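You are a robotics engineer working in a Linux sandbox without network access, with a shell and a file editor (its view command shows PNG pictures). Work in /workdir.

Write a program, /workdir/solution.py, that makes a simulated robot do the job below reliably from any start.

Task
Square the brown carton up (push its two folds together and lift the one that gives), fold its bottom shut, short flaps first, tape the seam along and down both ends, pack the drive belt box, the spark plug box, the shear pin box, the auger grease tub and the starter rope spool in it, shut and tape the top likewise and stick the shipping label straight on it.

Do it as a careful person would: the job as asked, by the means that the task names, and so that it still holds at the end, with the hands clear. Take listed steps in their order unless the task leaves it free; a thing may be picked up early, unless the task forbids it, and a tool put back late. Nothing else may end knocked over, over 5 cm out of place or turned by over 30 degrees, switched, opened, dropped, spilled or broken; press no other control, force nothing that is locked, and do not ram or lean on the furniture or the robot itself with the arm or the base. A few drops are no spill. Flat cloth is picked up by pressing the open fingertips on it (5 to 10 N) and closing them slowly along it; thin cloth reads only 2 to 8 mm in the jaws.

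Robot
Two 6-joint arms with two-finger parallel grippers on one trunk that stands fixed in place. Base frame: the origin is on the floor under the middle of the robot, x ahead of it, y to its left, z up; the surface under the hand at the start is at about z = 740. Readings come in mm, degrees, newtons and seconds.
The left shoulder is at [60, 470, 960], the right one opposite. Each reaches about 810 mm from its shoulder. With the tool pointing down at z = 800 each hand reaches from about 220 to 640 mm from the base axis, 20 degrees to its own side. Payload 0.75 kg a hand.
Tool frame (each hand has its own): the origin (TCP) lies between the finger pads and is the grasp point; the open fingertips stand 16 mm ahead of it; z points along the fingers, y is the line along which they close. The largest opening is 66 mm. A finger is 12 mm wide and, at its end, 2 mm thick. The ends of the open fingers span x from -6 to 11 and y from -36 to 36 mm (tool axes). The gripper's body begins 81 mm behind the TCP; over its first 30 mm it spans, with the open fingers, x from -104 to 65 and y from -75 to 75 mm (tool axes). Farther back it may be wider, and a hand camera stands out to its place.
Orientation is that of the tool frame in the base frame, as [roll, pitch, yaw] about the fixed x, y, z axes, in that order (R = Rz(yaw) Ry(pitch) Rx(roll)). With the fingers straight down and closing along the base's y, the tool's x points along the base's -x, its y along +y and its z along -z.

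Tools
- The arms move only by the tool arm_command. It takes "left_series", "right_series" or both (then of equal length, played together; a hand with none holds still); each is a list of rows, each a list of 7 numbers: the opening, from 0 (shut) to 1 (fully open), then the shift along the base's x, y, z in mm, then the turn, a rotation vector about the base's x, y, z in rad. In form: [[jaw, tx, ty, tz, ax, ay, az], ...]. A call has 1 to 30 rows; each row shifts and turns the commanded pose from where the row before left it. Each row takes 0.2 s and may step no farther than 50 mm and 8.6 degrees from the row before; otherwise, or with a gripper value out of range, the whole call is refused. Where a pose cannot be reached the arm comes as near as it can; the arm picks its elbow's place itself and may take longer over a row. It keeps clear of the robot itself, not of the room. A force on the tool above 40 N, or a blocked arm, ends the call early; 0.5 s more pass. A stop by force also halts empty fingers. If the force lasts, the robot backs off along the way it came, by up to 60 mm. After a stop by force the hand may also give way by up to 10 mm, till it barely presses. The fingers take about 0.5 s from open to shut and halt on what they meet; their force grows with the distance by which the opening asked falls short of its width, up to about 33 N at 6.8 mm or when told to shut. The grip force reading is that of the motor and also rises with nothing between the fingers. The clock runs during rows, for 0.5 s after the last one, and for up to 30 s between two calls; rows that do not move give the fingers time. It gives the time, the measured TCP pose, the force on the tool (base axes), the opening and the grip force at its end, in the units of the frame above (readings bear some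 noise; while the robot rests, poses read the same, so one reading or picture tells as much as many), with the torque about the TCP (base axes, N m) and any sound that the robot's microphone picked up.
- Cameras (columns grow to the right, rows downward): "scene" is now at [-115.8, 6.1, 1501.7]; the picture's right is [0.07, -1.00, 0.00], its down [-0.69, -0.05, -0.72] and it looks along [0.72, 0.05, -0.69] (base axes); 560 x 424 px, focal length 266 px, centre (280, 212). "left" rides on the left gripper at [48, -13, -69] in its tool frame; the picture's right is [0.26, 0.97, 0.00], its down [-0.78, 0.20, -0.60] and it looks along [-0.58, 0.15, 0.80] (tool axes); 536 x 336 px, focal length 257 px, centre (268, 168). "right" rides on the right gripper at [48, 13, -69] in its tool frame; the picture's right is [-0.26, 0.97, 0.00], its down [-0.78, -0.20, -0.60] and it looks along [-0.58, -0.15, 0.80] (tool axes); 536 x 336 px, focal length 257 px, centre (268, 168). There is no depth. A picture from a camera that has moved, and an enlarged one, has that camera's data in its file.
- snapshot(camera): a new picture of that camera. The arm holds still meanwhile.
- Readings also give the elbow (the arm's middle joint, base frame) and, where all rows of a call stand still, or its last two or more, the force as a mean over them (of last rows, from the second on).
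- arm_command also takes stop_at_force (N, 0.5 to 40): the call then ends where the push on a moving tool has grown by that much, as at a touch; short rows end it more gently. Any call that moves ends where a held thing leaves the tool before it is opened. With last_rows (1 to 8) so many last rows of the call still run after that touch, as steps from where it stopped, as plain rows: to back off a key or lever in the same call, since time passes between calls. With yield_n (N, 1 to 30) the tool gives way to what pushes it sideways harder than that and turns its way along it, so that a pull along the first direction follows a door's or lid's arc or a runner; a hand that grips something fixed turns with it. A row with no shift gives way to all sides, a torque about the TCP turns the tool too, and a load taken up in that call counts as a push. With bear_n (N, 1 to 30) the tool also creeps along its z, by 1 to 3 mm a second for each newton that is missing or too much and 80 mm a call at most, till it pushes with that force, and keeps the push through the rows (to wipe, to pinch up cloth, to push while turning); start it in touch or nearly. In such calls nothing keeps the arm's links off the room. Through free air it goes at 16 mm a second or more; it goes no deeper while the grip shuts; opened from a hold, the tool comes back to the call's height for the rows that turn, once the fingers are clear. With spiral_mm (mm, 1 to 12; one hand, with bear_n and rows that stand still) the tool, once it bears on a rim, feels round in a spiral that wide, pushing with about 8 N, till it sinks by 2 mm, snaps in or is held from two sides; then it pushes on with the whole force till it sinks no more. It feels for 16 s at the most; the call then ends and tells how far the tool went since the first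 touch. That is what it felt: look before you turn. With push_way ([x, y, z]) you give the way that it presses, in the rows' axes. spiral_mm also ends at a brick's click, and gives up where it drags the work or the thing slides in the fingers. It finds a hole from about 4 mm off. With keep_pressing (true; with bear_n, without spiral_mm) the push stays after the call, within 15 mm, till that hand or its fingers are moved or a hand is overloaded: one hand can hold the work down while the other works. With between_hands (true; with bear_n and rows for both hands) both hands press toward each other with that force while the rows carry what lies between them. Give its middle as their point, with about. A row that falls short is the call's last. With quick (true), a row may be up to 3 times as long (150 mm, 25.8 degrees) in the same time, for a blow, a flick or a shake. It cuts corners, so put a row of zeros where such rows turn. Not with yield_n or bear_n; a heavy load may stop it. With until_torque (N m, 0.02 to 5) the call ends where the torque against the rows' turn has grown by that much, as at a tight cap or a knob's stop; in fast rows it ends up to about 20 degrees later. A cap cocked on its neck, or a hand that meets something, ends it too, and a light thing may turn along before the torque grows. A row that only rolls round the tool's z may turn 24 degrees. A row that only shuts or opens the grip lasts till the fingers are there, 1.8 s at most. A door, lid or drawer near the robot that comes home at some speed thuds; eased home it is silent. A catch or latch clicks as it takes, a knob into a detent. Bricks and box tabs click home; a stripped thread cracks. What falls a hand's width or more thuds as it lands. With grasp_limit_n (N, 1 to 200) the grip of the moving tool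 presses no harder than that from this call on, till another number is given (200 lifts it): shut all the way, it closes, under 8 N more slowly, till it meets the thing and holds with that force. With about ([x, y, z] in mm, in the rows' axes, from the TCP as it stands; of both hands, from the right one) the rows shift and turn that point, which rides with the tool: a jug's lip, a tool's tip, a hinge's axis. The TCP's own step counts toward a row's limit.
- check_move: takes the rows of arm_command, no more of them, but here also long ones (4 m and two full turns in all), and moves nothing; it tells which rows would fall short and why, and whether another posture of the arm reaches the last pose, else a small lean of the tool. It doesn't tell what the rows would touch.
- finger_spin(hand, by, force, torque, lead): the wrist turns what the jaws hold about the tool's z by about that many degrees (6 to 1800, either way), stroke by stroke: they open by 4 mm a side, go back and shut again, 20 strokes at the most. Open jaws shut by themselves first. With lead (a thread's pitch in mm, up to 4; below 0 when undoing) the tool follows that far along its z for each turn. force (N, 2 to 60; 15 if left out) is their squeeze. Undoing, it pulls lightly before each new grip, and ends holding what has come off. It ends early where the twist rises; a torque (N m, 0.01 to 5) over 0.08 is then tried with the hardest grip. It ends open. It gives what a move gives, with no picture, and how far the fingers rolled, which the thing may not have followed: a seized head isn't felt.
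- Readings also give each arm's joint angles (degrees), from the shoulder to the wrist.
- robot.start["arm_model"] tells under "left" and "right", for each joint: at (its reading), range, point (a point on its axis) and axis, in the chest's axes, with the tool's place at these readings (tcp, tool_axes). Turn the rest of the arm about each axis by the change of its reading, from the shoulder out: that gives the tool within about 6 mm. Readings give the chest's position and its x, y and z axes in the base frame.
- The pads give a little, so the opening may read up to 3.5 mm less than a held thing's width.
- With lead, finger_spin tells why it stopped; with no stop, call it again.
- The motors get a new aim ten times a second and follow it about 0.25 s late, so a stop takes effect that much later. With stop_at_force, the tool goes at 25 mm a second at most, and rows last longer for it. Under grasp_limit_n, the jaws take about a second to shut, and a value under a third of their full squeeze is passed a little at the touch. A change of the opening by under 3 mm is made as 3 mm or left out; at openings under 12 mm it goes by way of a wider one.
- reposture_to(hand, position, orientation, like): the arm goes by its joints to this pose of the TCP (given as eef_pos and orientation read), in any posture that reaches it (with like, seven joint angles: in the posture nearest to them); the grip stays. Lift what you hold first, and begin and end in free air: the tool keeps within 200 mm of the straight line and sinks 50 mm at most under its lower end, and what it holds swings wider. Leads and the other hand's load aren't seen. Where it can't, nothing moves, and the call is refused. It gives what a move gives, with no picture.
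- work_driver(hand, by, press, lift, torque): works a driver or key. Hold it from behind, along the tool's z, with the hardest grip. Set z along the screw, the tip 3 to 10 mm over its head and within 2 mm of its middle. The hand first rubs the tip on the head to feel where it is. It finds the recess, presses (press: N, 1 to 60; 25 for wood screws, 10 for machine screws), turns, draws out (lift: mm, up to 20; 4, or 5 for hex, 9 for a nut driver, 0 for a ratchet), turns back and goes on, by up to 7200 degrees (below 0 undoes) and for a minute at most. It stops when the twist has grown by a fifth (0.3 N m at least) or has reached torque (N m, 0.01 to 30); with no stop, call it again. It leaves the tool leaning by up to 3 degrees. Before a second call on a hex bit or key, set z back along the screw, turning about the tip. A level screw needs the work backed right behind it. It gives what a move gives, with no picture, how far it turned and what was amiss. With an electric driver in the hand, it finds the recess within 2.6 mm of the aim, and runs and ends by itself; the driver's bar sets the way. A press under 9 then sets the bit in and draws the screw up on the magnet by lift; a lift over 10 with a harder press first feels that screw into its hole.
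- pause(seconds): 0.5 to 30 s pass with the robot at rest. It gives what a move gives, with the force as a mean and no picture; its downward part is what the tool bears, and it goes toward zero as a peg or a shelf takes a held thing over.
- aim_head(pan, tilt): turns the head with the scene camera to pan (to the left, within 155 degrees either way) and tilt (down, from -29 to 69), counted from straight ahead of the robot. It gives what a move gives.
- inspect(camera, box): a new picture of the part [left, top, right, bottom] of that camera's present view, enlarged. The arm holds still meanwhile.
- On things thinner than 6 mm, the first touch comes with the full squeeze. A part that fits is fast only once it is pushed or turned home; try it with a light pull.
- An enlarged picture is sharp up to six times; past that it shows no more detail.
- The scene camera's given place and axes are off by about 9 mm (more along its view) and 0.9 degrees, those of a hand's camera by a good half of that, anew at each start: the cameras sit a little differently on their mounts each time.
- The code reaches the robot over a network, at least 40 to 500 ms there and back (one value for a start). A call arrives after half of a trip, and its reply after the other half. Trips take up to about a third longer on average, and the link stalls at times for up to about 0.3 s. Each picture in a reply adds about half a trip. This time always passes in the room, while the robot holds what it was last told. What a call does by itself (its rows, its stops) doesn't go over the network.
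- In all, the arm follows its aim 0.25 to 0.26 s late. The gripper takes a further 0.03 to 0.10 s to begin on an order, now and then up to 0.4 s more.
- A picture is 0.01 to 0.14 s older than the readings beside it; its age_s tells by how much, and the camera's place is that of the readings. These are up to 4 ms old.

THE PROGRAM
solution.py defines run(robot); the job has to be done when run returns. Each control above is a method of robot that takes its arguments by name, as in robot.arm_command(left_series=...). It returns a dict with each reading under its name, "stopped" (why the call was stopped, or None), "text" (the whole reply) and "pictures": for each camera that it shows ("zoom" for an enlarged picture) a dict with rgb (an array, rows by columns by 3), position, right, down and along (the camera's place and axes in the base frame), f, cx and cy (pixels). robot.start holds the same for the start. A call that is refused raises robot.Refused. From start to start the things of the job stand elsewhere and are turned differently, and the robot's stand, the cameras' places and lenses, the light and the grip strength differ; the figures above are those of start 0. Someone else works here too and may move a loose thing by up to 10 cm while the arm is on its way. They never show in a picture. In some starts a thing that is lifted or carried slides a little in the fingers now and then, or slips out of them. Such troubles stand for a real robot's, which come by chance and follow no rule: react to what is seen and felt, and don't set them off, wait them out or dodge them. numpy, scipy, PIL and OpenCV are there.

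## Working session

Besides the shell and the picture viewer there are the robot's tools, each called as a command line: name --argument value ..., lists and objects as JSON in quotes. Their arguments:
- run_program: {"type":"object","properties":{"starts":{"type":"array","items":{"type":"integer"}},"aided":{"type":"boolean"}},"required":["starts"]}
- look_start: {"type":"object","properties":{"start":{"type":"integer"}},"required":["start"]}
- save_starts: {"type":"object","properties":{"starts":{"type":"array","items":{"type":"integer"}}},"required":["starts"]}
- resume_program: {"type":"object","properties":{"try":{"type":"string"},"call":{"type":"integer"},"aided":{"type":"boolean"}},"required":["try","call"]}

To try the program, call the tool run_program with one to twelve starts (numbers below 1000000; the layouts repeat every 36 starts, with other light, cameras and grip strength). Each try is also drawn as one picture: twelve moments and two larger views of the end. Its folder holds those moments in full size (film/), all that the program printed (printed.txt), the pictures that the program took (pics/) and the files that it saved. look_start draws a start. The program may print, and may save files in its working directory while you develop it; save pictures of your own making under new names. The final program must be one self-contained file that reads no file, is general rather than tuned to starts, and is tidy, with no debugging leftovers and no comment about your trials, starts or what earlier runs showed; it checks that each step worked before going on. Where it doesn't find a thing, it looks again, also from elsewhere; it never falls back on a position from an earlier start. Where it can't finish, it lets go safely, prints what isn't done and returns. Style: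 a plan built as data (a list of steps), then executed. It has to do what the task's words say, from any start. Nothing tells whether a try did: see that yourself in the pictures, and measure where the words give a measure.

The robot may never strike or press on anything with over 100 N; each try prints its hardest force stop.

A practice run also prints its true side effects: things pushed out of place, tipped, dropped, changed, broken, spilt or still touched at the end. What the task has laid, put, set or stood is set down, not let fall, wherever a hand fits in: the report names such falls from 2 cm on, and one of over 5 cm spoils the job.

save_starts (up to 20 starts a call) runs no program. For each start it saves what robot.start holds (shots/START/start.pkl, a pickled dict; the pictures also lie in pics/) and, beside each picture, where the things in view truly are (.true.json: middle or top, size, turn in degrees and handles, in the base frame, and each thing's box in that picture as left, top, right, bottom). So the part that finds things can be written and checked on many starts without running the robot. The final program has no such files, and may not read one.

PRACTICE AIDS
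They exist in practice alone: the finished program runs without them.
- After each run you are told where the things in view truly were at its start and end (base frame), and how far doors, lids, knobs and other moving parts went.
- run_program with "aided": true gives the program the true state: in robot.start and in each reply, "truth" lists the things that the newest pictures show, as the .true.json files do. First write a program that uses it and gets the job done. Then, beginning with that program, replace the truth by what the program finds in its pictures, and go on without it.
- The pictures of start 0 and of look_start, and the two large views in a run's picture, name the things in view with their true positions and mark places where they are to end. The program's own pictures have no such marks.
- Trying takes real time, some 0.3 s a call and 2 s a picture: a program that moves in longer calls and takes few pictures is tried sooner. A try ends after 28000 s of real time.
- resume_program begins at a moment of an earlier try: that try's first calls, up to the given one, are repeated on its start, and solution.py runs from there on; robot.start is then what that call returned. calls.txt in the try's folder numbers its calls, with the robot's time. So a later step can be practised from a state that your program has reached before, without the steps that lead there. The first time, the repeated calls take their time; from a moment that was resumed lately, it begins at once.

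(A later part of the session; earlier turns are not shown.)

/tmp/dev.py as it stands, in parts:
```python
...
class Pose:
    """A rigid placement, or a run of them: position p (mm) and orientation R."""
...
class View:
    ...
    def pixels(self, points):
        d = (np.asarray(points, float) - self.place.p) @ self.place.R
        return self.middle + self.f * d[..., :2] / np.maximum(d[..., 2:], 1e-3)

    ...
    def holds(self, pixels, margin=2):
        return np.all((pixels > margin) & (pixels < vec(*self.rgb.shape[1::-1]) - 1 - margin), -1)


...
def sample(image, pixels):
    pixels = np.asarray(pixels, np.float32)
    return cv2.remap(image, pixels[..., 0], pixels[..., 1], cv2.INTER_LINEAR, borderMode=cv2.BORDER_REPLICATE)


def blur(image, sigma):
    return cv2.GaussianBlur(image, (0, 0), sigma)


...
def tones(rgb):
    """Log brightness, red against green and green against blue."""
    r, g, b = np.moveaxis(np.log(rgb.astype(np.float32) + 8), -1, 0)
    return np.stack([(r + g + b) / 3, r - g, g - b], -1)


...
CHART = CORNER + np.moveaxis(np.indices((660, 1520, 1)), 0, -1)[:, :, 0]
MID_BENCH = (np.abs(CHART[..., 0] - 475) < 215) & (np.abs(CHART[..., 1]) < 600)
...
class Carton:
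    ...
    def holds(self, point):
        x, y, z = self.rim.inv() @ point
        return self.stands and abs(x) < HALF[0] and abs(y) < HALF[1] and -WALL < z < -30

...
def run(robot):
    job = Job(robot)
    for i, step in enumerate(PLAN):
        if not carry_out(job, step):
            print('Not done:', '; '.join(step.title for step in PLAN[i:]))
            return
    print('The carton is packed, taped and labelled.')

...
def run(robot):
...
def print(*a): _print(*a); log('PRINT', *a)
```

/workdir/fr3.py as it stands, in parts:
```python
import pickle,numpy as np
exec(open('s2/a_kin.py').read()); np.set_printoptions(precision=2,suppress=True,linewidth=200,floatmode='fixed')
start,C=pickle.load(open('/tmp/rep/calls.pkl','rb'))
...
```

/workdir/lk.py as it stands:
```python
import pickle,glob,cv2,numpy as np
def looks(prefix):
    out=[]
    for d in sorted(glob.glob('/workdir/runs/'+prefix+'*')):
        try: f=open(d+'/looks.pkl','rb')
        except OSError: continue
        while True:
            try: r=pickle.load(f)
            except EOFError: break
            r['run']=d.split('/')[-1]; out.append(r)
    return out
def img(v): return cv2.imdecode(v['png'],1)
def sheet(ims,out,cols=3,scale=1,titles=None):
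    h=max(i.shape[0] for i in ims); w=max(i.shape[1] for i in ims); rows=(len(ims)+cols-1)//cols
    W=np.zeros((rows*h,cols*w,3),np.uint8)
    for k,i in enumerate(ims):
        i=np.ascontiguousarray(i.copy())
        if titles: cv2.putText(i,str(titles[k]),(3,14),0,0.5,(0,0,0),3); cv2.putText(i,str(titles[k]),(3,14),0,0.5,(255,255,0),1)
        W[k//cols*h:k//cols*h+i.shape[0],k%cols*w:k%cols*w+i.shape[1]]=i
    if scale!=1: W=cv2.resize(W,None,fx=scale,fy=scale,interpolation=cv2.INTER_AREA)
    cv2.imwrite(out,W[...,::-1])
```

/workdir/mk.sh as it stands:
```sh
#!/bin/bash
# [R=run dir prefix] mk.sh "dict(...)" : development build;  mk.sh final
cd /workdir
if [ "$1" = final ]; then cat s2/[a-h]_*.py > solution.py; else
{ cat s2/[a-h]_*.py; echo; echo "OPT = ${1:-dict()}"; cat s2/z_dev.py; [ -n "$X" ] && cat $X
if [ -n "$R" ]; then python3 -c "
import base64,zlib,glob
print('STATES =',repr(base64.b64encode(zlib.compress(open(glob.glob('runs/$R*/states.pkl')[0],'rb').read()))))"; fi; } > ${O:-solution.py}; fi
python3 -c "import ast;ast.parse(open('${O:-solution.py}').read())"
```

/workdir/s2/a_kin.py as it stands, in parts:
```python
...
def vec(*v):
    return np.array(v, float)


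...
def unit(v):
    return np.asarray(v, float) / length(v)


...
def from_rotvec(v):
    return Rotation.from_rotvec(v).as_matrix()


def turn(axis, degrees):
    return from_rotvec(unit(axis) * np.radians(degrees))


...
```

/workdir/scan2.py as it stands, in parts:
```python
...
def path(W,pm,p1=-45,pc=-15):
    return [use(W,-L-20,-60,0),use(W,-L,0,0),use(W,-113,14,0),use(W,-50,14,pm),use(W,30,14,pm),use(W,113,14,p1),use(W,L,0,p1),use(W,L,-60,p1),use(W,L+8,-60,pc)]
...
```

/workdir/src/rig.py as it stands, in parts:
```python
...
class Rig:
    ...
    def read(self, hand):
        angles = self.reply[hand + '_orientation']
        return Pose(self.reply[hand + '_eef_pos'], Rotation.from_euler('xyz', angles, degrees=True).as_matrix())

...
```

View /tmp/a.png

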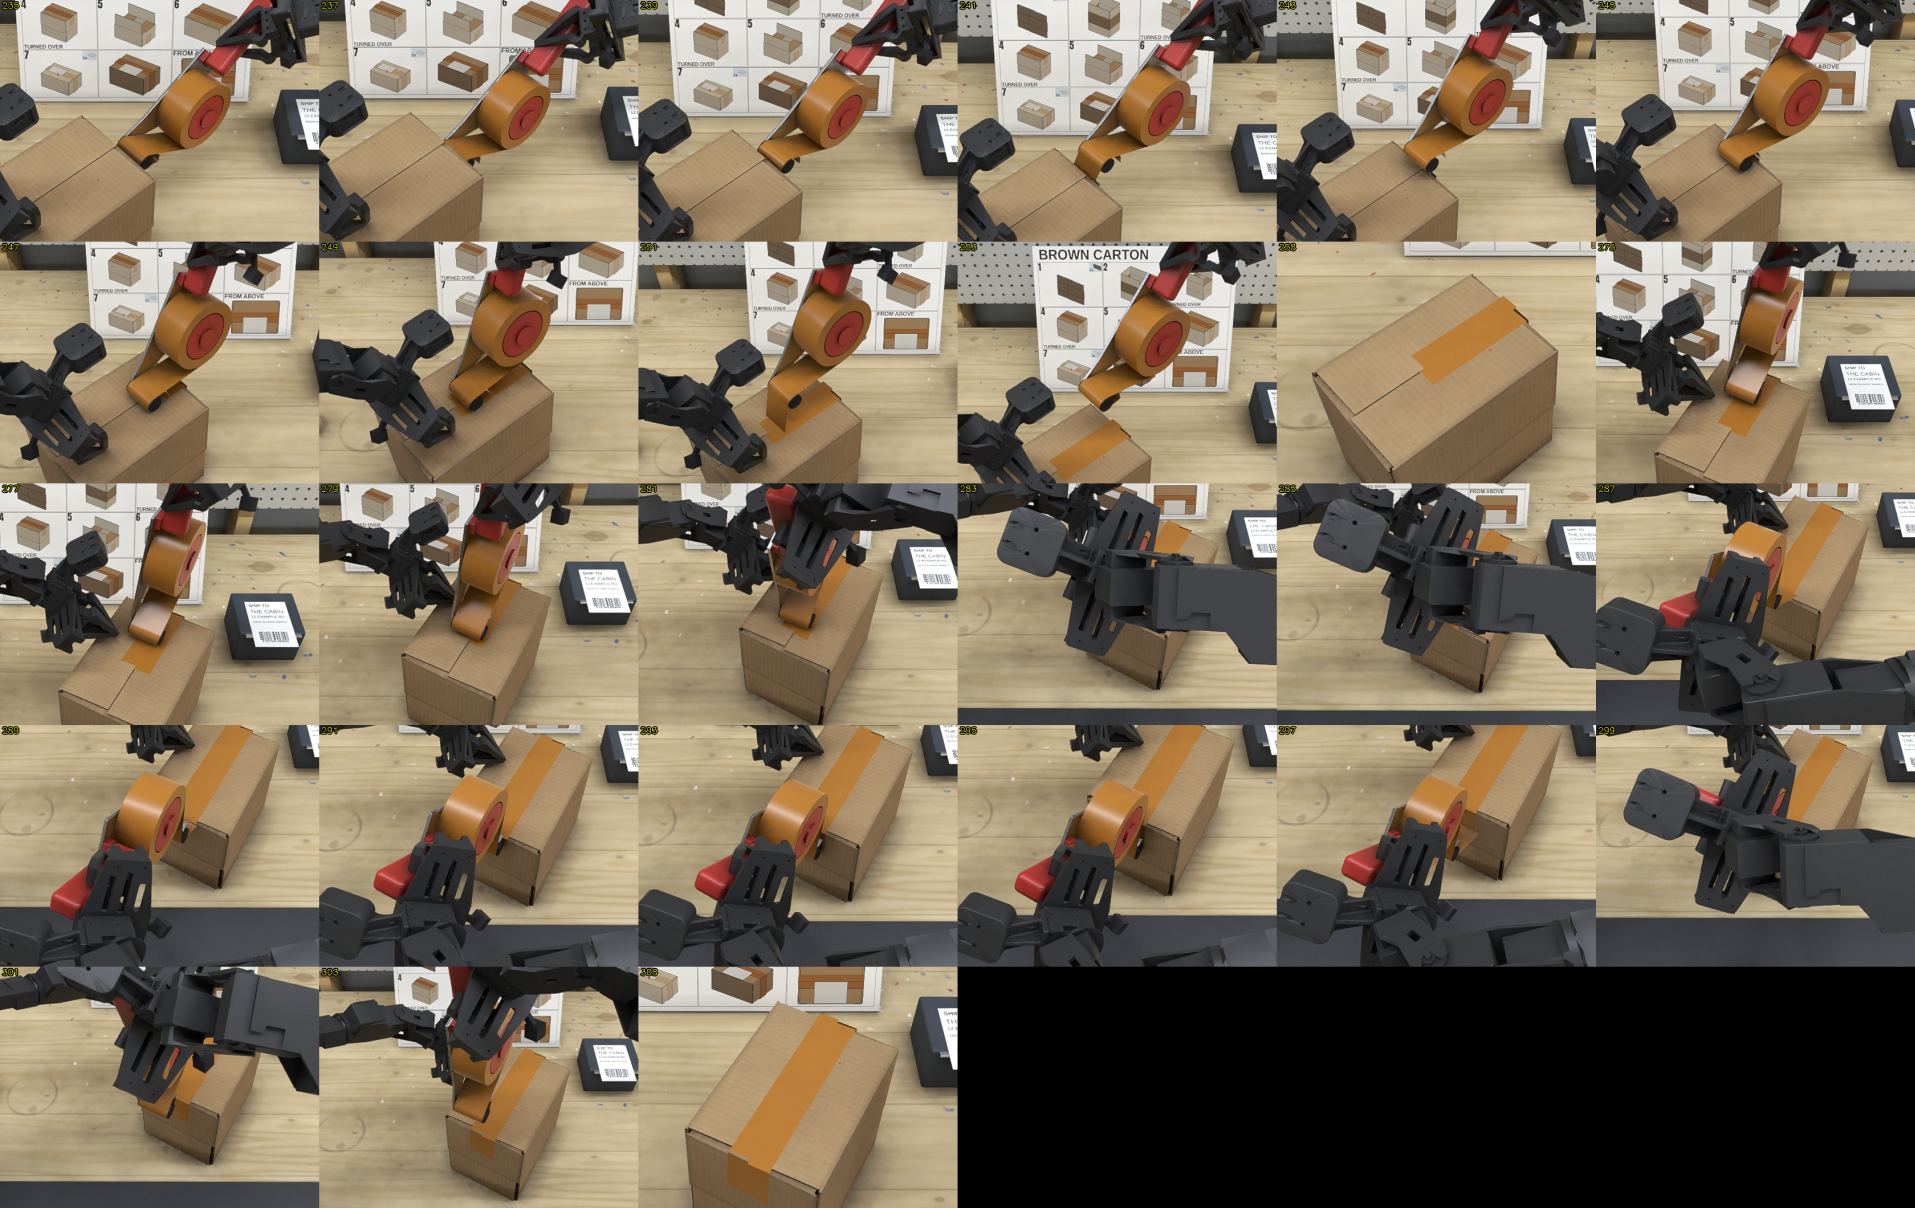

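```bash
cd /workdir && cat > /tmp/t2.py <<'E'
from lk import *
from collections import Counter
L=looks('07')+looks('08')
print(Counter(r['run'] for r in L))
print(Counter(r['kind'] for r in L))
R=[r for r in L if r['kind'] in('find_everything') and r['run']=='082_start5']
V=R[0]['views']
print([(v['cam'],round(v['f'])) for v in V])
sheet([img(v) for v in V],'/tmp/a.png',4,0.85)
E
python3 /tmp/t2.py; ls shots | wc -l; ls shots/3
```

```text
Counter({'082_start5': 97, '082_start22': 93, '082_start30': 59, '082_start12': 58, '079_start18': 40, '083_start12': 35, '079_start3': 34, '079_start22': 27, '079_start12': 23, '077_start22': 22, '078_start0': 1, '078_start1': 1, '078_start2': 1, '078_start3': 1, '078_start4': 1, '078_start5': 1})
Counter({'has_moved': 175, 'find_carton': 133, 'find_goods': 104, 'peek': 25, 'find_everything': 15, 'find_tape': 14, 'find_gun': 12, 'find_gun_in_hand': 8, 'find_label': 4, 'find_feeder': 2, 'label_is_in_hand': 2})
[('whole', 222), ('scene', 1217), ('scene', 1217), ('scene', 1217), ('scene', 1220), ('scene', 1335), ('scene', 1335), ('scene', 1335), ('scene', 1343), ('scene', 817)]
36
pics
start.pkl
```

View /tmp/a.png

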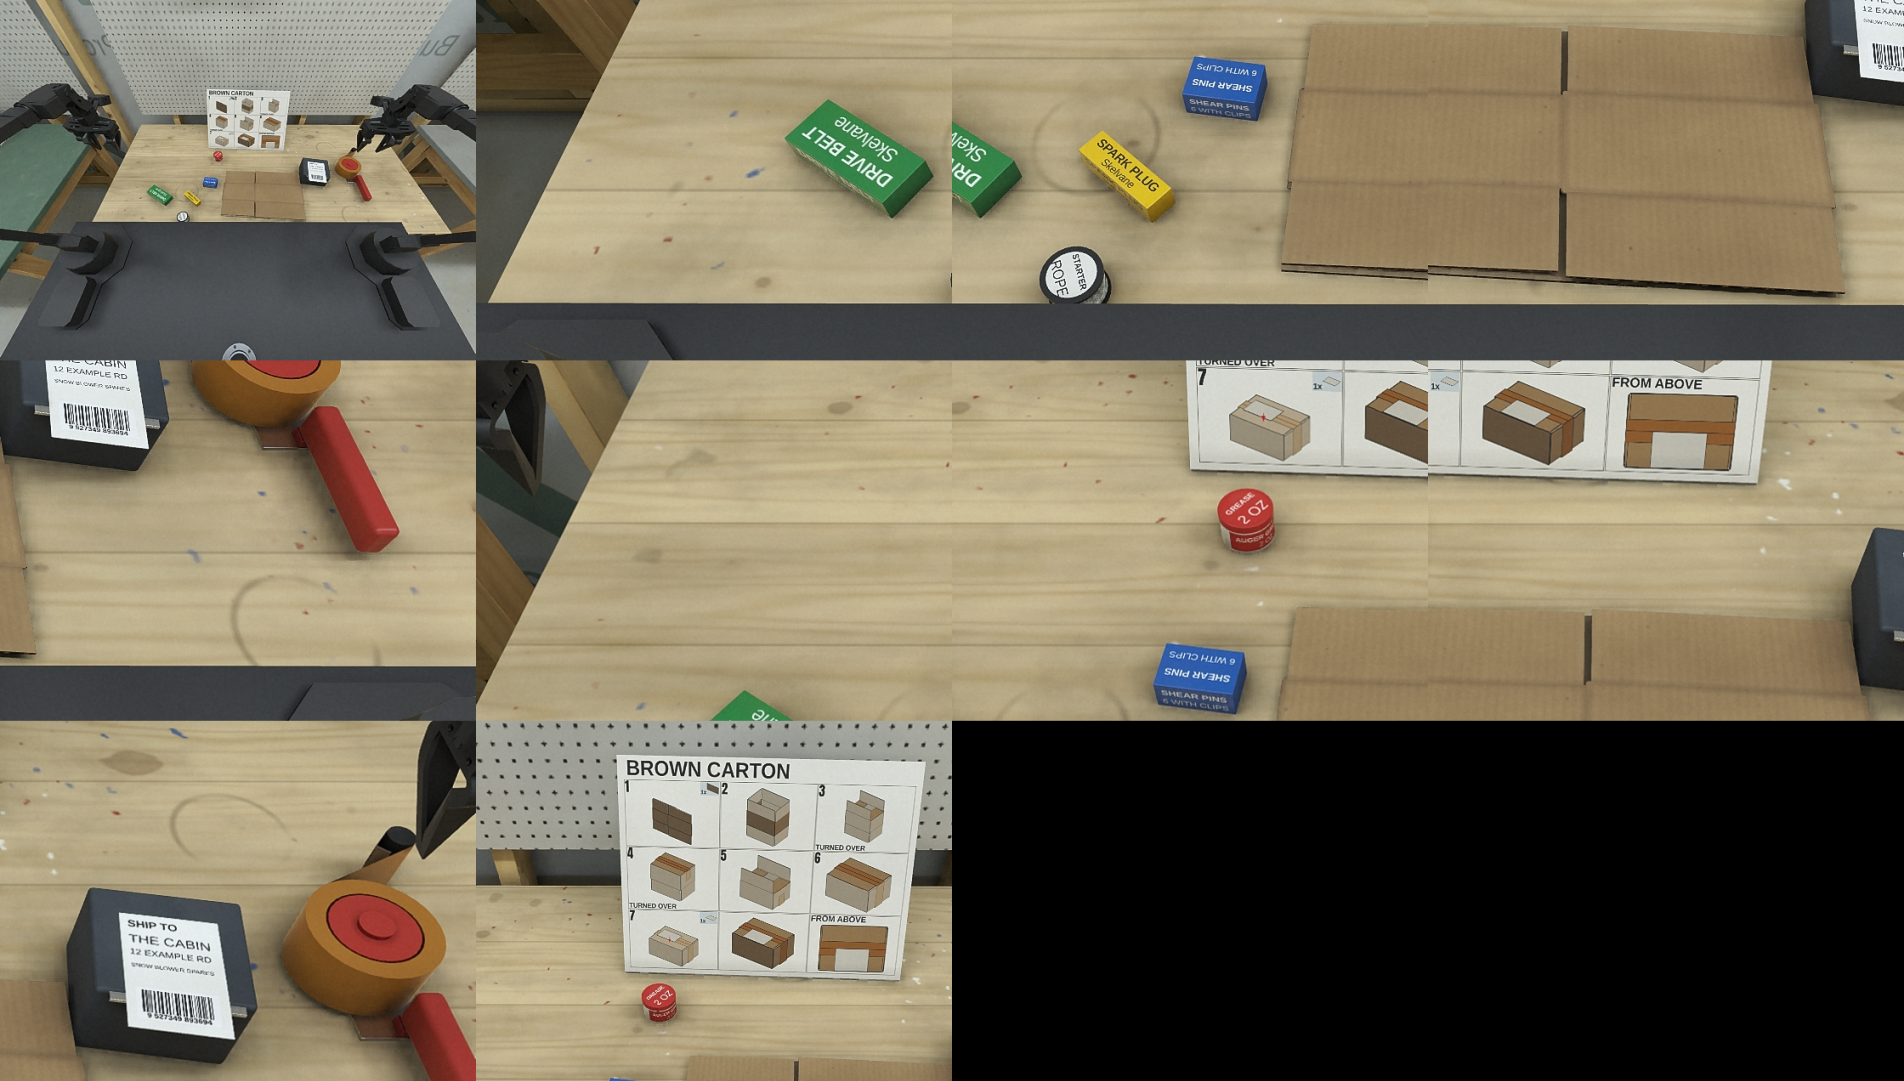

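```bash
cd /workdir && cat > /tmp/t2.py <<'E'
from lk import *
L=looks('082_start5')
R=[r for r in L if r['kind'] in('find_carton',)]
sheet([img(r['views'][0]) for r in R[:24]],'/tmp/a.png',6,0.57,[r['tag'][:40] for r in R])
E
python3 /tmp/t2.py
```

```text
(no output)
```

View /tmp/a.png

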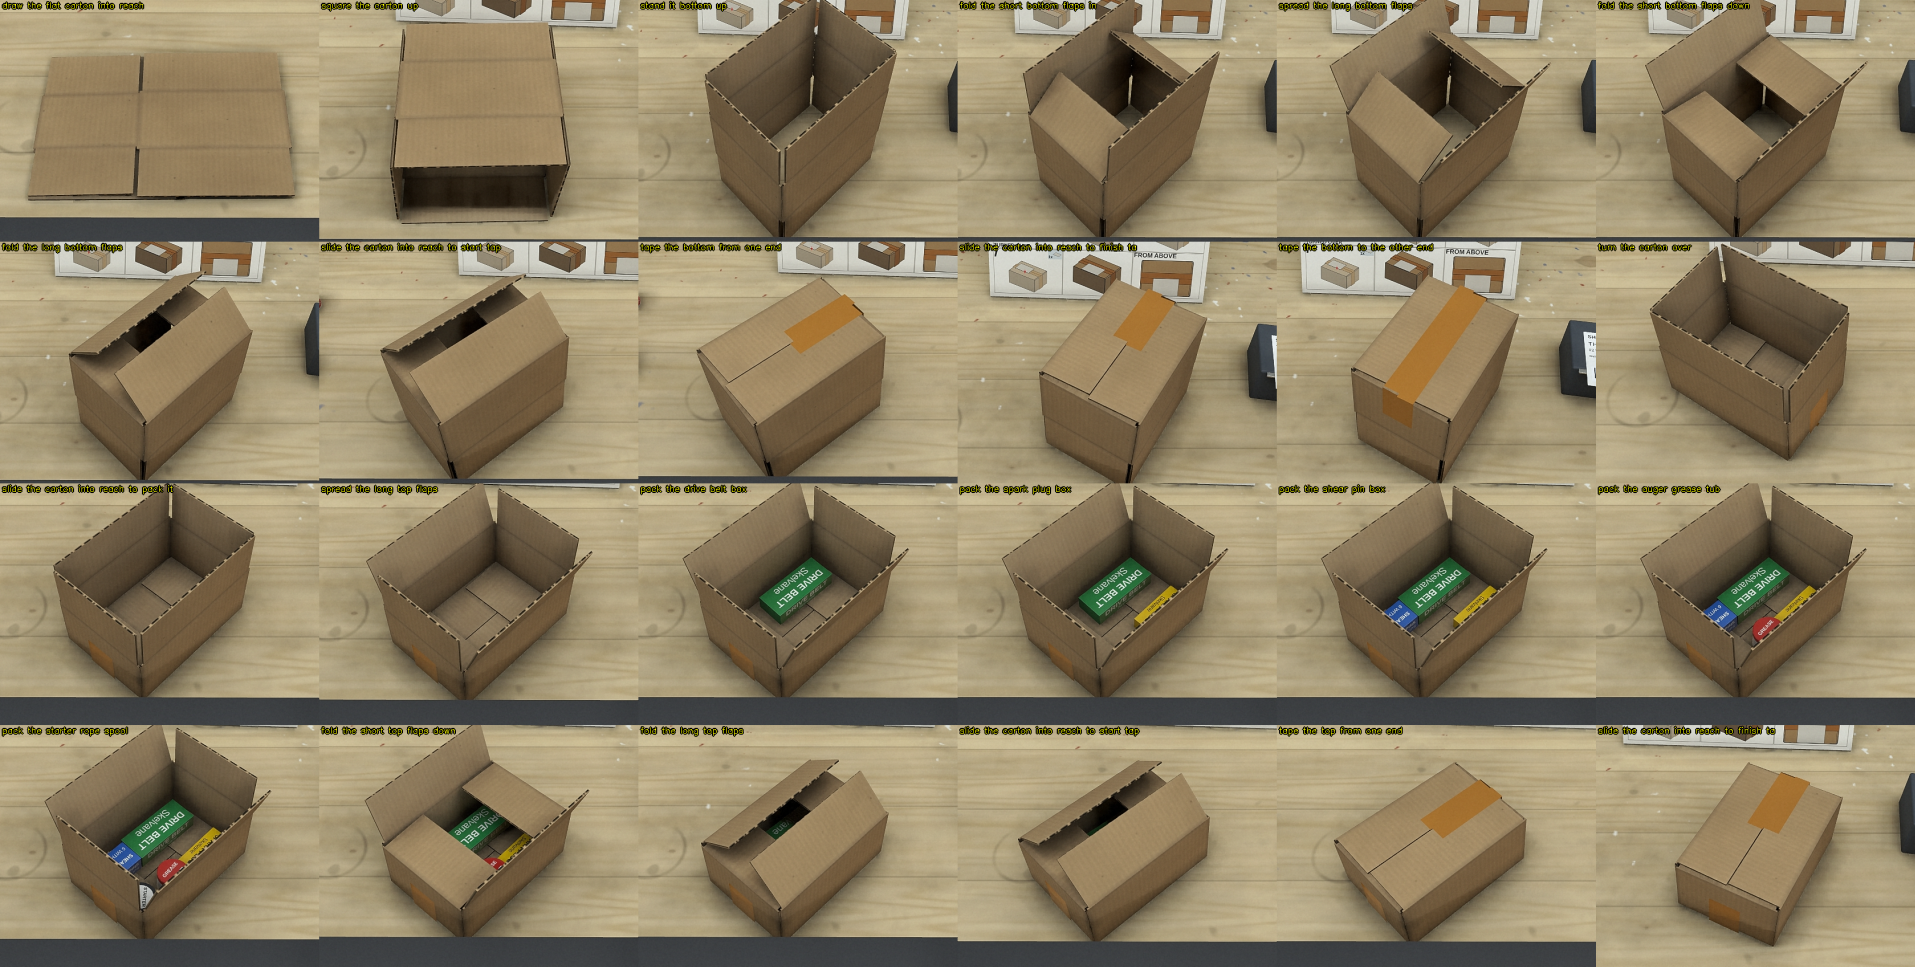

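```bash
cd /workdir && grep -l "left the tool" runs/*/log.txt runs/*/printed.txt 2>/dev/null | head -30; grep -h -B1 -A1 "left the tool" runs/0[78]*/log.txt | cut -c1-200 | head -30; echo; grep -H "MOVED" runs/*/log.txt | head -20; grep -H "   good " runs/0[78]*/log.txt | cut -c1-150 | head -60
```

```text
runs/027_start11/log.txt
runs/079_start3/log.txt
runs/079_start3/printed.txt
  #88 |l 316 225 748 e -1 0 -2 F 2 0 12 w25 
   !! clock: 118.1 stopped in row 4 (left hand): the held thing left the tool; the commanded pose is now the measured one
  #89 |l 319 224 805 e 2 0 1 F 0 1 0 w0 
PRINT Trouble as I make room for the carton: a move ended early: stopped in row 4 (left hand): the held thing left the tool; the commanded pose is now the measured one.
  #90 |l 316 223 883 e -2 0 -2 F 0 1 -3 w0 

runs/082_start12/log.txt:   MOVED Good
runs/082_start30/log.txt:   MOVED Good
runs/079_start12/log.txt:   good drive belt box 425 545 754 -> 429 543 753 yaw 0
runs/079_start18/log.txt:   good drive belt box 425 545 754 -> 431 545 753 yaw 0
runs/079_start18/log.txt:   good shear pin box 218 47 754 -> 217 42 754 yaw -10
runs/079_start18/log.txt:   good shear pin box 425 430 755 -> 427 427 754 yaw 4
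runs/079_start18/log.txt:   good auger grease tub 320 430 759 -> 323 430 758 yaw -64
runs/079_start22/log.txt:   good shear pin box 425 545 755 -> 428 546 754 yaw 0
runs/079_start22/log.txt:   good auger grease tub 320 545 759 -> 324 546 758 yaw 0
runs/079_start3/log.txt:   good starter rope spool 425 545 756 -> 426 538 755 yaw -20
runs/079_start3/log.txt:   good shear pin box 560 545 755 -> 558 538 754 yaw 0
runs/079_start3/log.txt:   good spark plug box 305 545 753 -> 308 539 752 yaw 0
runs/079_start3/log.txt:   good auger grease tub 425 430 759 -> 424 427 758 yaw -60
runs/082_start12/log.txt:   good starter rope spool 560 545 756 -> 562 542 755 yaw -41
runs/082_start12/log.txt:   good drive belt box 391 1 770 -> 388 4 760 yaw 0
runs/082_start22/log.txt:   good drive belt box 575 545 754 -> 578 545 753 yaw 0
runs/082_start22/log.txt:   good drive belt box 397 7 770 -> 397 10 760 yaw 0
runs/082_start22/log.txt:   good spark plug box 363 -52 766 -> 363 -54 759 yaw 0
runs/082_start22/log.txt:   good shear pin box 325 77 770 -> 323 80 761 yaw 0
runs/082_start22/log.txt:   good auger grease tub 309 -1 775 -> 310 -5 764 yaw 0
runs/082_start22/log.txt:   good starter rope spool 269 39 772 -> 266 45 762 yaw -81
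runs/082_start30/log.txt:   good shear pin box 425 545 755 -> 418 547 754 yaw 1
runs/082_start30/log.txt:   good starter rope spool 305 545 756 -> 300 547 755 yaw 0
runs/082_start30/log.txt:   good auger grease tub 560 455 759 -> 554 456 758 yaw -78
runs/082_start30/log.txt:   good drive belt box 390 5 770 -> 385 14 760 yaw 1
runs/082_start5/log.txt:   good starter rope spool 290 545 756 -> 293 545 755 yaw 39
runs/082_start5/log.txt:   good auger grease tub 575 455 759 -> 580 454 758 yaw 0
runs/082_start5/log.txt:   good drive belt box 394 5 770 -> 395 12 760 yaw 0
runs/082_start5/log.txt:   good spark plug box 360 -54 766 -> 357 -55 759 yaw 1
runs/082_start5/log.txt:   good shear pin box 323 75 770 -> 328 75 761 yaw 0
runs/082_start5/log.txt:   good auger grease tub 307 -2 775 -> 307 -10 763 yaw 7
runs/082_start5/log.txt:   good starter rope spool 267 37 772 -> 268 37 762 yaw 39
```

```bash
cd /workdir && cat > pv.py <<'E'
# helpers to replay recorded looks
import sys,subprocess,os
os.environ['OMP_NUM_THREADS']='1'
subprocess.run('O=/tmp/dev.py ./mk.sh "dict()"',shell=True,cwd='/workdir')
sys.path.insert(0,'/tmp')
import dev
from dev import *
from lk import *
print=dev._print
def view(v):
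    w=object.__new__(View); w.rgb=img(v); w.f=v['f']; w.middle=v['middle']; w.place=Pose(*v['place']); w.given=Pose(*v['given']); return w
def draw(im,w,pts,col=(255,0,0),closed=True):
    cv2.polylines(im,[np.round(w.pixels(pts)*8).astype(np.int32)],closed,col,1,cv2.LINE_AA,3)
def dots(im,px,col):
    for p in px: cv2.circle(im,tuple(np.round(p*8).astype(int)),8,col,-1,cv2.LINE_AA,3)
E
cat > /tmp/t2.py <<'E'
from pv import *
L=looks('079')+looks('082')+looks('077')
ims=[];seen=set()
for r in L:
    if r['kind']=='find_carton' and r['tag'].startswith(('fold the short bottom flaps in',)) and r['run'] not in seen and len(seen)<6:
        seen.add(r['run']); w=view(r['views'][0]); t=blur(tones(w.rgb),1)
        g=lambda a,lo,hi: cv2.applyColorMap(np.clip((a-lo)/(hi-lo)*255,0,255).astype(np.uint8),cv2.COLORMAP_TURBO)[...,::-1]
        ims.append([w.rgb,g(t[...,1],0,0.4),g(t[...,2],0,0.6),g(t[...,1]-0.5*t[...,2],-0.15,0.2)])
sheet([i[k] for k in range(4) for i in ims],'/tmp/a.png',len(ims),0.57)
E
python3 /tmp/t2.py
```

```text
(no output)
```

View /tmp/a.png

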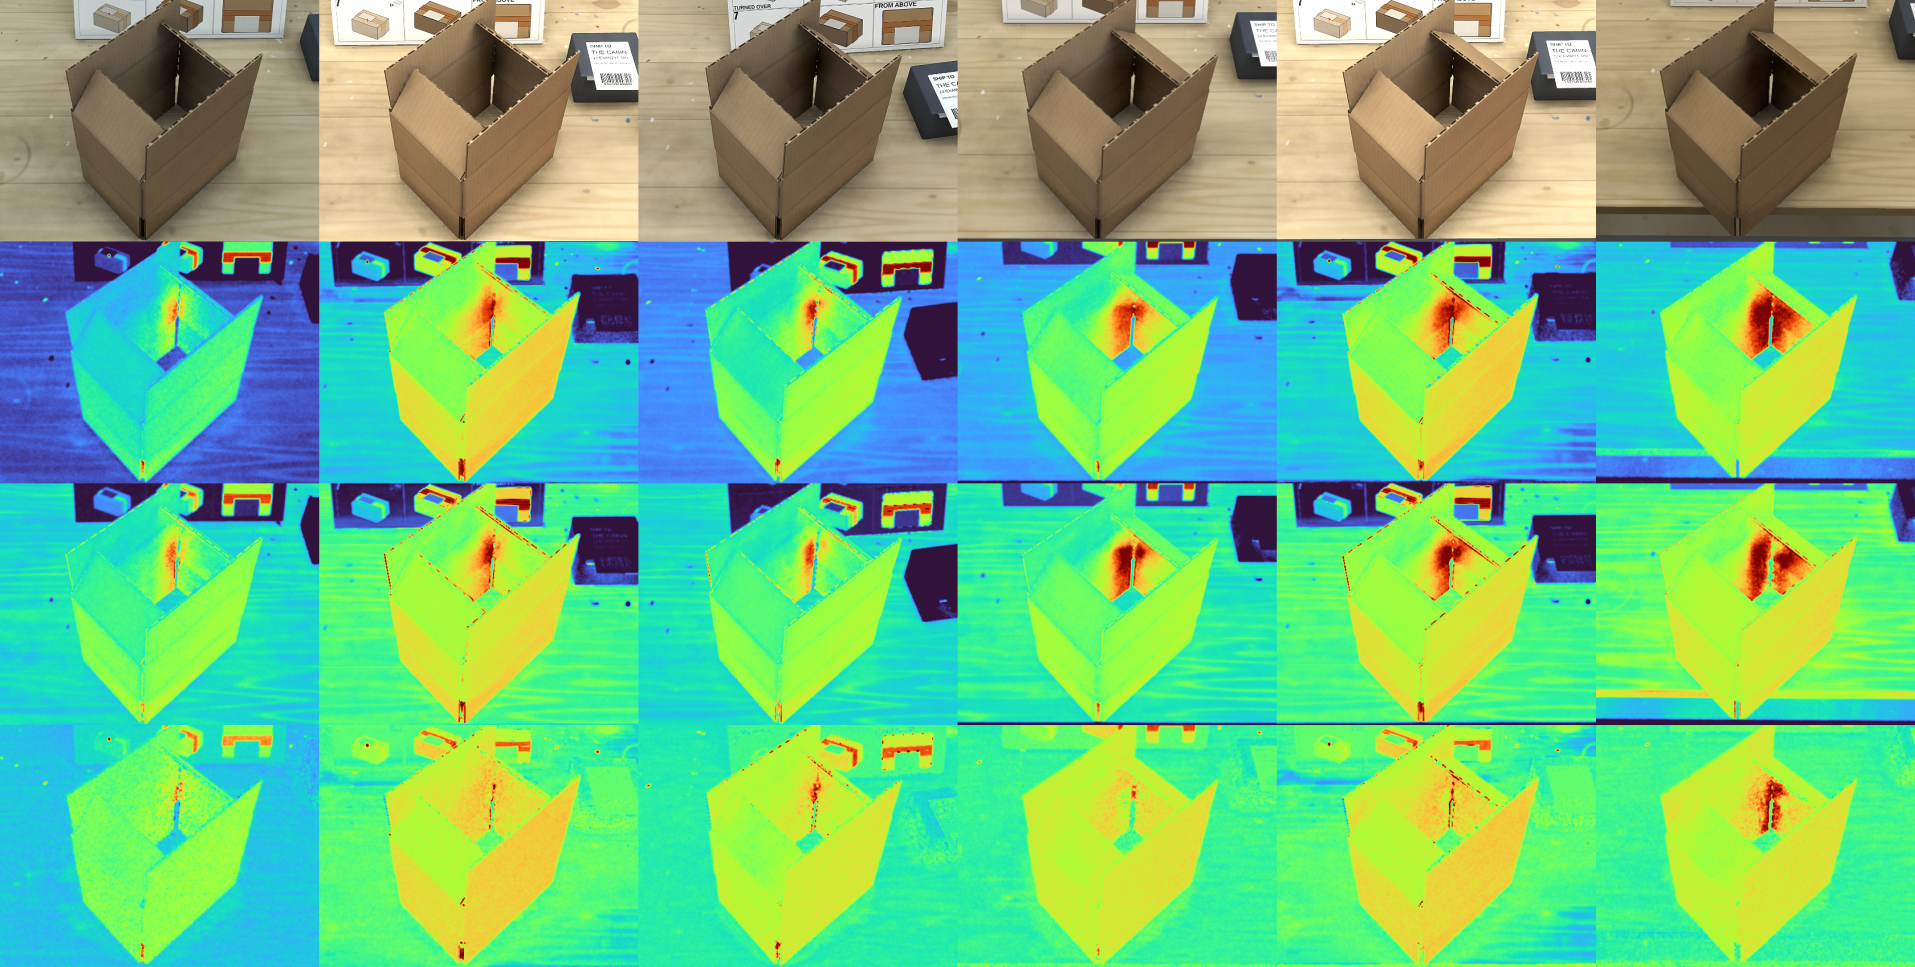

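```bash
cd /workdir && cat > /tmp/t2.py <<'E'
from pv import *
L=looks('082')
R=[r for r in L if r['kind']=='has_moved' and len(r['views'])==2]
A=[r for r in R if r['args'][0][0]=='good'][3::5][:6]; B=[r for r in R if r['args'][0][0]!='good'][:7]
B=[B[i] for i in (0,1,2,3,4,6)]
sheet([img(r['views'][k]) for X_ in (A,B) for k in (0,1) for r in X_],'/tmp/a.png',6,0.57)
E
python3 /tmp/t2.py
```

```text
(no output)
```

View /tmp/a.png

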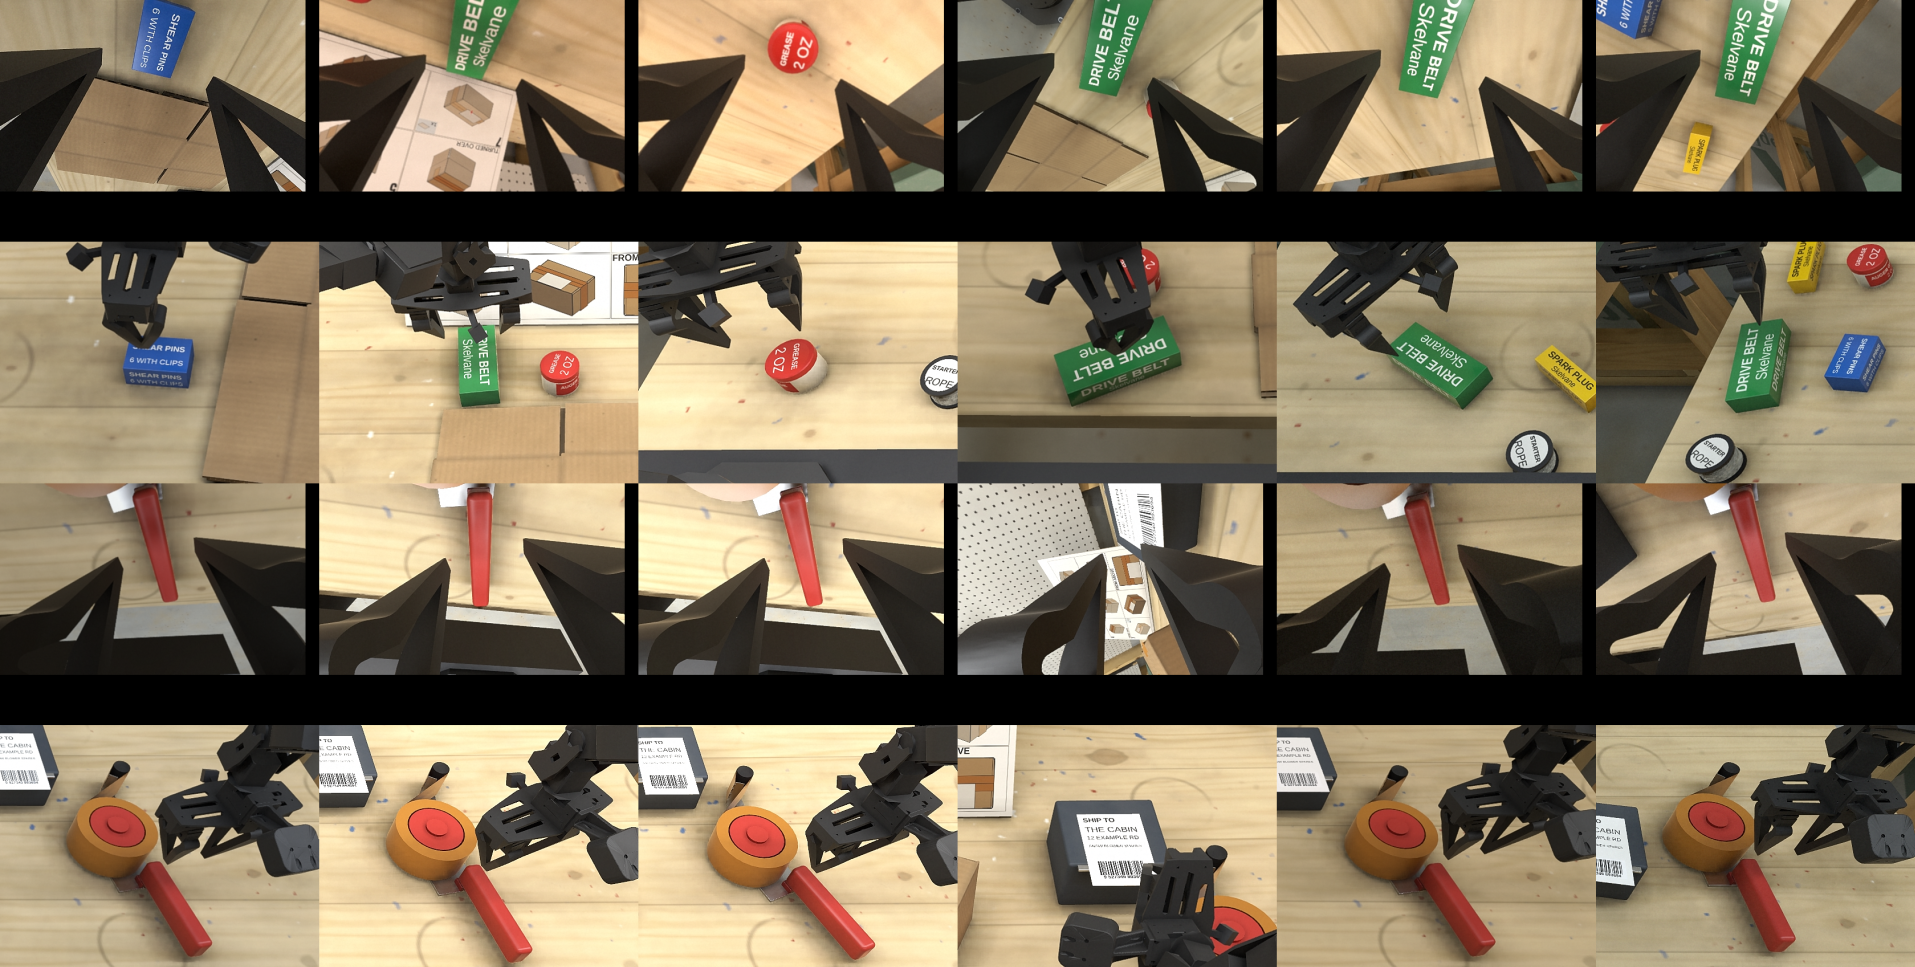

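```bash
cd /workdir && cat > /tmp/t2.py <<'E'
from pv import *
np.set_printoptions(precision=2)
L=looks('077')+looks('078')+looks('079')+looks('082')
def wood(w):
    px=w.pixels(CHART[::8,::8][MID_BENCH[::8,::8]]); px=px[w.holds(px)]
    if len(px)<100: return None
    c=sample(w.rgb,px[None])[0]; t=tones(c)
    ok=(c.max(-1)<252)&(t[:,2]>0.12)&(t[:,2]<0.5)&(t[:,1]<0.3)&(t[:,1]>-0.05)
    if ok.sum()<100: return None
    ok&=t[:,0]>np.percentile(t[ok,0],85)-0.2
    return np.r_[np.median(t[ok],0),(c.max(-1)>=252).mean()]
from collections import defaultdict
D=defaultdict(list)
for r in L:
    for v in r['views']:
        if v['cam']=='scene' and r['kind'] not in('find_everything','find_goods','find_gun'): continue
        x=wood(view(v))
        if x is not None: D[r['run'],v['cam']].append(x)
for k,v in D.items():
    if k[1]!='whole' : v=np.array(v); print(k,len(v),np.median(v,0),'p10',np.percentile(v,10,axis=0)[:3],'p90',np.percentile(v,90,axis=0)[:3])
E
python3 /tmp/t2.py
```

```text
('077_start22', 'scene') 12 [5.34 0.11 0.25 0.26] p10 [5.18 0.11 0.24] p90 [5.36 0.12 0.26]
('077_start22', 'left') 3 [5.15 0.2  0.29 0.06] p10 [5.11 0.2  0.29] p90 [5.26 0.26 0.33]
('078_start0', 'scene') 9 [5.26 0.05 0.2  0.  ] p10 [5.13 0.04 0.19] p90 [5.32 0.05 0.21]
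('078_start1', 'scene') 9 [5.32 0.13 0.27 0.07] p10 [5.3  0.13 0.26] p90 [5.34 0.13 0.27]
('078_start2', 'scene') 9 [5.16 0.1  0.28 0.01] p10 [5.12 0.1  0.28] p90 [5.17 0.11 0.29]
('078_start3', 'scene') 9 [5.19 0.07 0.19 0.  ] p10 [5.11 0.07 0.18] p90 [5.2  0.09 0.2 ]
('078_start4', 'scene') 9 [5.15 0.12 0.23 0.  ] p10 [5.12 0.11 0.22] p90 [5.16 0.12 0.23]
('078_start5', 'scene') 9 [5.12 0.08 0.23 0.  ] p10 [5.04 0.07 0.22] p90 [5.14 0.1  0.24]
('079_start12', 'scene') 13 [5.18 0.09 0.21 0.  ] p10 [5.17 0.09 0.2 ] p90 [5.22 0.09 0.22]
('079_start12', 'left') 4 [5.13 0.1  0.22 0.  ] p10 [5.08 0.1  0.22] p90 [5.15 0.1  0.22]
('079_start18', 'scene') 15 [5.1  0.03 0.18 0.  ] p10 [5.05 0.03 0.17] p90 [5.11 0.04 0.19]
('079_start18', 'left') 6 [5.02 0.08 0.2  0.  ] p10 [4.93 0.08 0.2 ] p90 [5.09 0.09 0.2 ]
('079_start18', 'right') 1 [5.13 0.09 0.21 0.  ] p10 [5.13 0.09 0.21] p90 [5.13 0.09 0.21]
('079_start22', 'scene') 12 [5.34 0.11 0.25 0.29] p10 [5.19 0.11 0.24] p90 [5.36 0.12 0.26]
('079_start22', 'left') 3 [5.22 0.2  0.29 0.2 ] p10 [5.17 0.2  0.29] p90 [5.26 0.21 0.3 ]
('079_start3', 'scene') 13 [5.2  0.07 0.18 0.  ] p10 [5.15 0.07 0.18] p90 [5.2  0.07 0.19]
('079_start3', 'left') 5 [5.  0.1 0.2 0. ] p10 [4.89 0.1  0.2 ] p90 [5.06 0.1  0.2 ]
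('082_start12', 'scene') 18 [5.18 0.09 0.21 0.  ] p10 [5.14 0.09 0.2 ] p90 [5.22 0.09 0.22]
('082_start12', 'left') 7 [5.12 0.1  0.22 0.  ] p10 [5.07 0.09 0.21] p90 [5.14 0.1  0.22]
('082_start12', 'right') 2 [5.08 0.1  0.22 0.  ] p10 [5.01 0.1  0.21] p90 [5.15 0.1  0.22]
('082_start22', 'scene') 26 [5.35 0.11 0.24 0.23] p10 [5.19 0.11 0.24] p90 [5.37 0.12 0.25]
('082_start22', 'left') 8 [5.25 0.2  0.29 0.13] p10 [5.22 0.19 0.28] p90 [5.26 0.2  0.29]
('082_start22', 'right') 6 [5.36 0.1  0.23 0.14] p10 [5.27 0.1  0.22] p90 [5.37 0.11 0.25]
('082_start30', 'scene') 19 [5.09 0.11 0.25 0.  ] p10 [4.96 0.11 0.24] p90 [5.11 0.12 0.26]
('082_start30', 'left') 8 [5.05 0.1  0.25 0.  ] p10 [4.96 0.09 0.24] p90 [5.12 0.1  0.26]
('082_start30', 'right') 2 [5.1  0.11 0.26 0.  ] p10 [5.1  0.11 0.26] p90 [5.11 0.11 0.27]
('082_start5', 'scene') 28 [5.12 0.08 0.23 0.  ] p10 [5.01 0.08 0.22] p90 [5.13 0.08 0.24]
('082_start5', 'left') 10 [5.15 0.14 0.27 0.  ] p10 [5.07 0.14 0.25] p90 [5.23 0.15 0.28]
('082_start5', 'right') 6 [5.23 0.1  0.21 0.01] p10 [5.2 0.1 0.2] p90 [5.26 0.1  0.22]
```

```bash
cd /workdir && python3 - <<'E'
p='s2/a_kin.py'; s=open(p).read()
s=s.replace("    return from_rotvec(unit(axis) * np.radians(degrees))","    return cv2.Rodrigues(unit(axis) * np.radians(degrees))[0]")
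open(p,'w').write(s)
E
cat >> pv.py <<'E'
def _wood(w):
    px=w.pixels(CHART[::8,::8][MID_BENCH[::8,::8]]); px=px[w.holds(px)]
    if len(px)<100: return None
    c=sample(w.rgb,px[None])[0]; t=tones(c)
    ok=(c.max(-1)<252)&(t[:,2]>0.12)&(t[:,2]<0.5)&(t[:,1]<0.3)&(t[:,1]>-0.05)
    if ok.sum()<100: return None
    ok&=t[:,0]>np.percentile(t[ok,0],85)-0.2
    return np.median(t[ok],0)
_view=view
def load(*prefixes):
    L=[r for p in prefixes for r in looks(p)]
    try: W=pickle.load(open('/tmp/woods.pkl','rb'))
    except OSError: W={}
    D={}
    for r in L:
        for v in r['views']:
            k=v['key']=(r['run'].split('_')[1],v['cam'].replace('whole','scene'))
            if k not in W and (k[1]!='scene' or r['kind']=='find_everything'):
                x=_wood(_view(v))
                if x is not None: D.setdefault(k,[]).append(x)
    W.update({k:np.median(v,0) for k,v in D.items()}); pickle.dump(W,open('/tmp/woods.pkl','wb'))
    for r in L:
        for v in r['views']: v.setdefault('wood',W.get(v['key'],vec(5.15,0.1,0.23)))
    return L
def view(v):
    w=_view(v); w.wood=np.float32(v['wood']); return w
E
cat > /tmp/t2.py <<'E'
from pv import *
L=load('078','079','082','083')
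C={'brown': ((-3, 0.055, -0.08), (1, 0.6, 1.5),(130,80,30)),
'green': ((-2.5, -3, -0.15), (1, -0.45, 1),(0,255,0)),
  'blue': ((-2.5, -3, -2), (1, -0.3, -0.55),(0,0,255)),
  'yellow': ((-1.5, -0.15, 0.6), (1, 0.2, 3),(255,255,0)),
  'red': ((-2.5, 0.5, -0.5), (1, 3, 0.25),(255,0,0)),
  'orange': ((-2, 0.17, 0.25), (1, 0.6, 1.5),(255,140,0)),
  'white': ((-0.3, -0.2, -0.45), (1, 0.02, -0.13),(255,255,255)),
  'dark': ((-4, -0.4, -0.7), (-0.75, 0.05, -0.1),(0,0,0))}
def cls(w):
    t=blur(tones(w.rgb),0.8)-w.wood; o=np.full(w.rgb.shape,150,np.uint8)
    for k,(a,b,c) in C.items(): o[cv2.inRange(t,a,b)>0]=c
    return o
P=lambda run,kind,i,k=0: view([r for r in L if r['run']==run and r['kind']==kind][i]['views'][k])
V=[P('082_start5','find_everything',0,2),P('082_start22','find_everything',0,8),P('082_start22','find_carton',19),P('082_start30','find_gun_in_hand',0,1),P('083_start12','peek',0),P('083_start12','peek',10),
 P('082_start22','find_label',0),P('082_start22','find_everything',0,9),P('079_start18','find_everything',0,2),P('082_start22','has_moved',0),P('082_start5','find_carton',18),P('082_start22','label_is_in_hand',0,1)]
sheet([x for g in (V[:6],V[6:]) for x in [w.rgb for w in g]+[cls(w) for w in g]],'/tmp/a.png',6,0.57)
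E
python3 /tmp/t2.py
```

```text
(no output)
```

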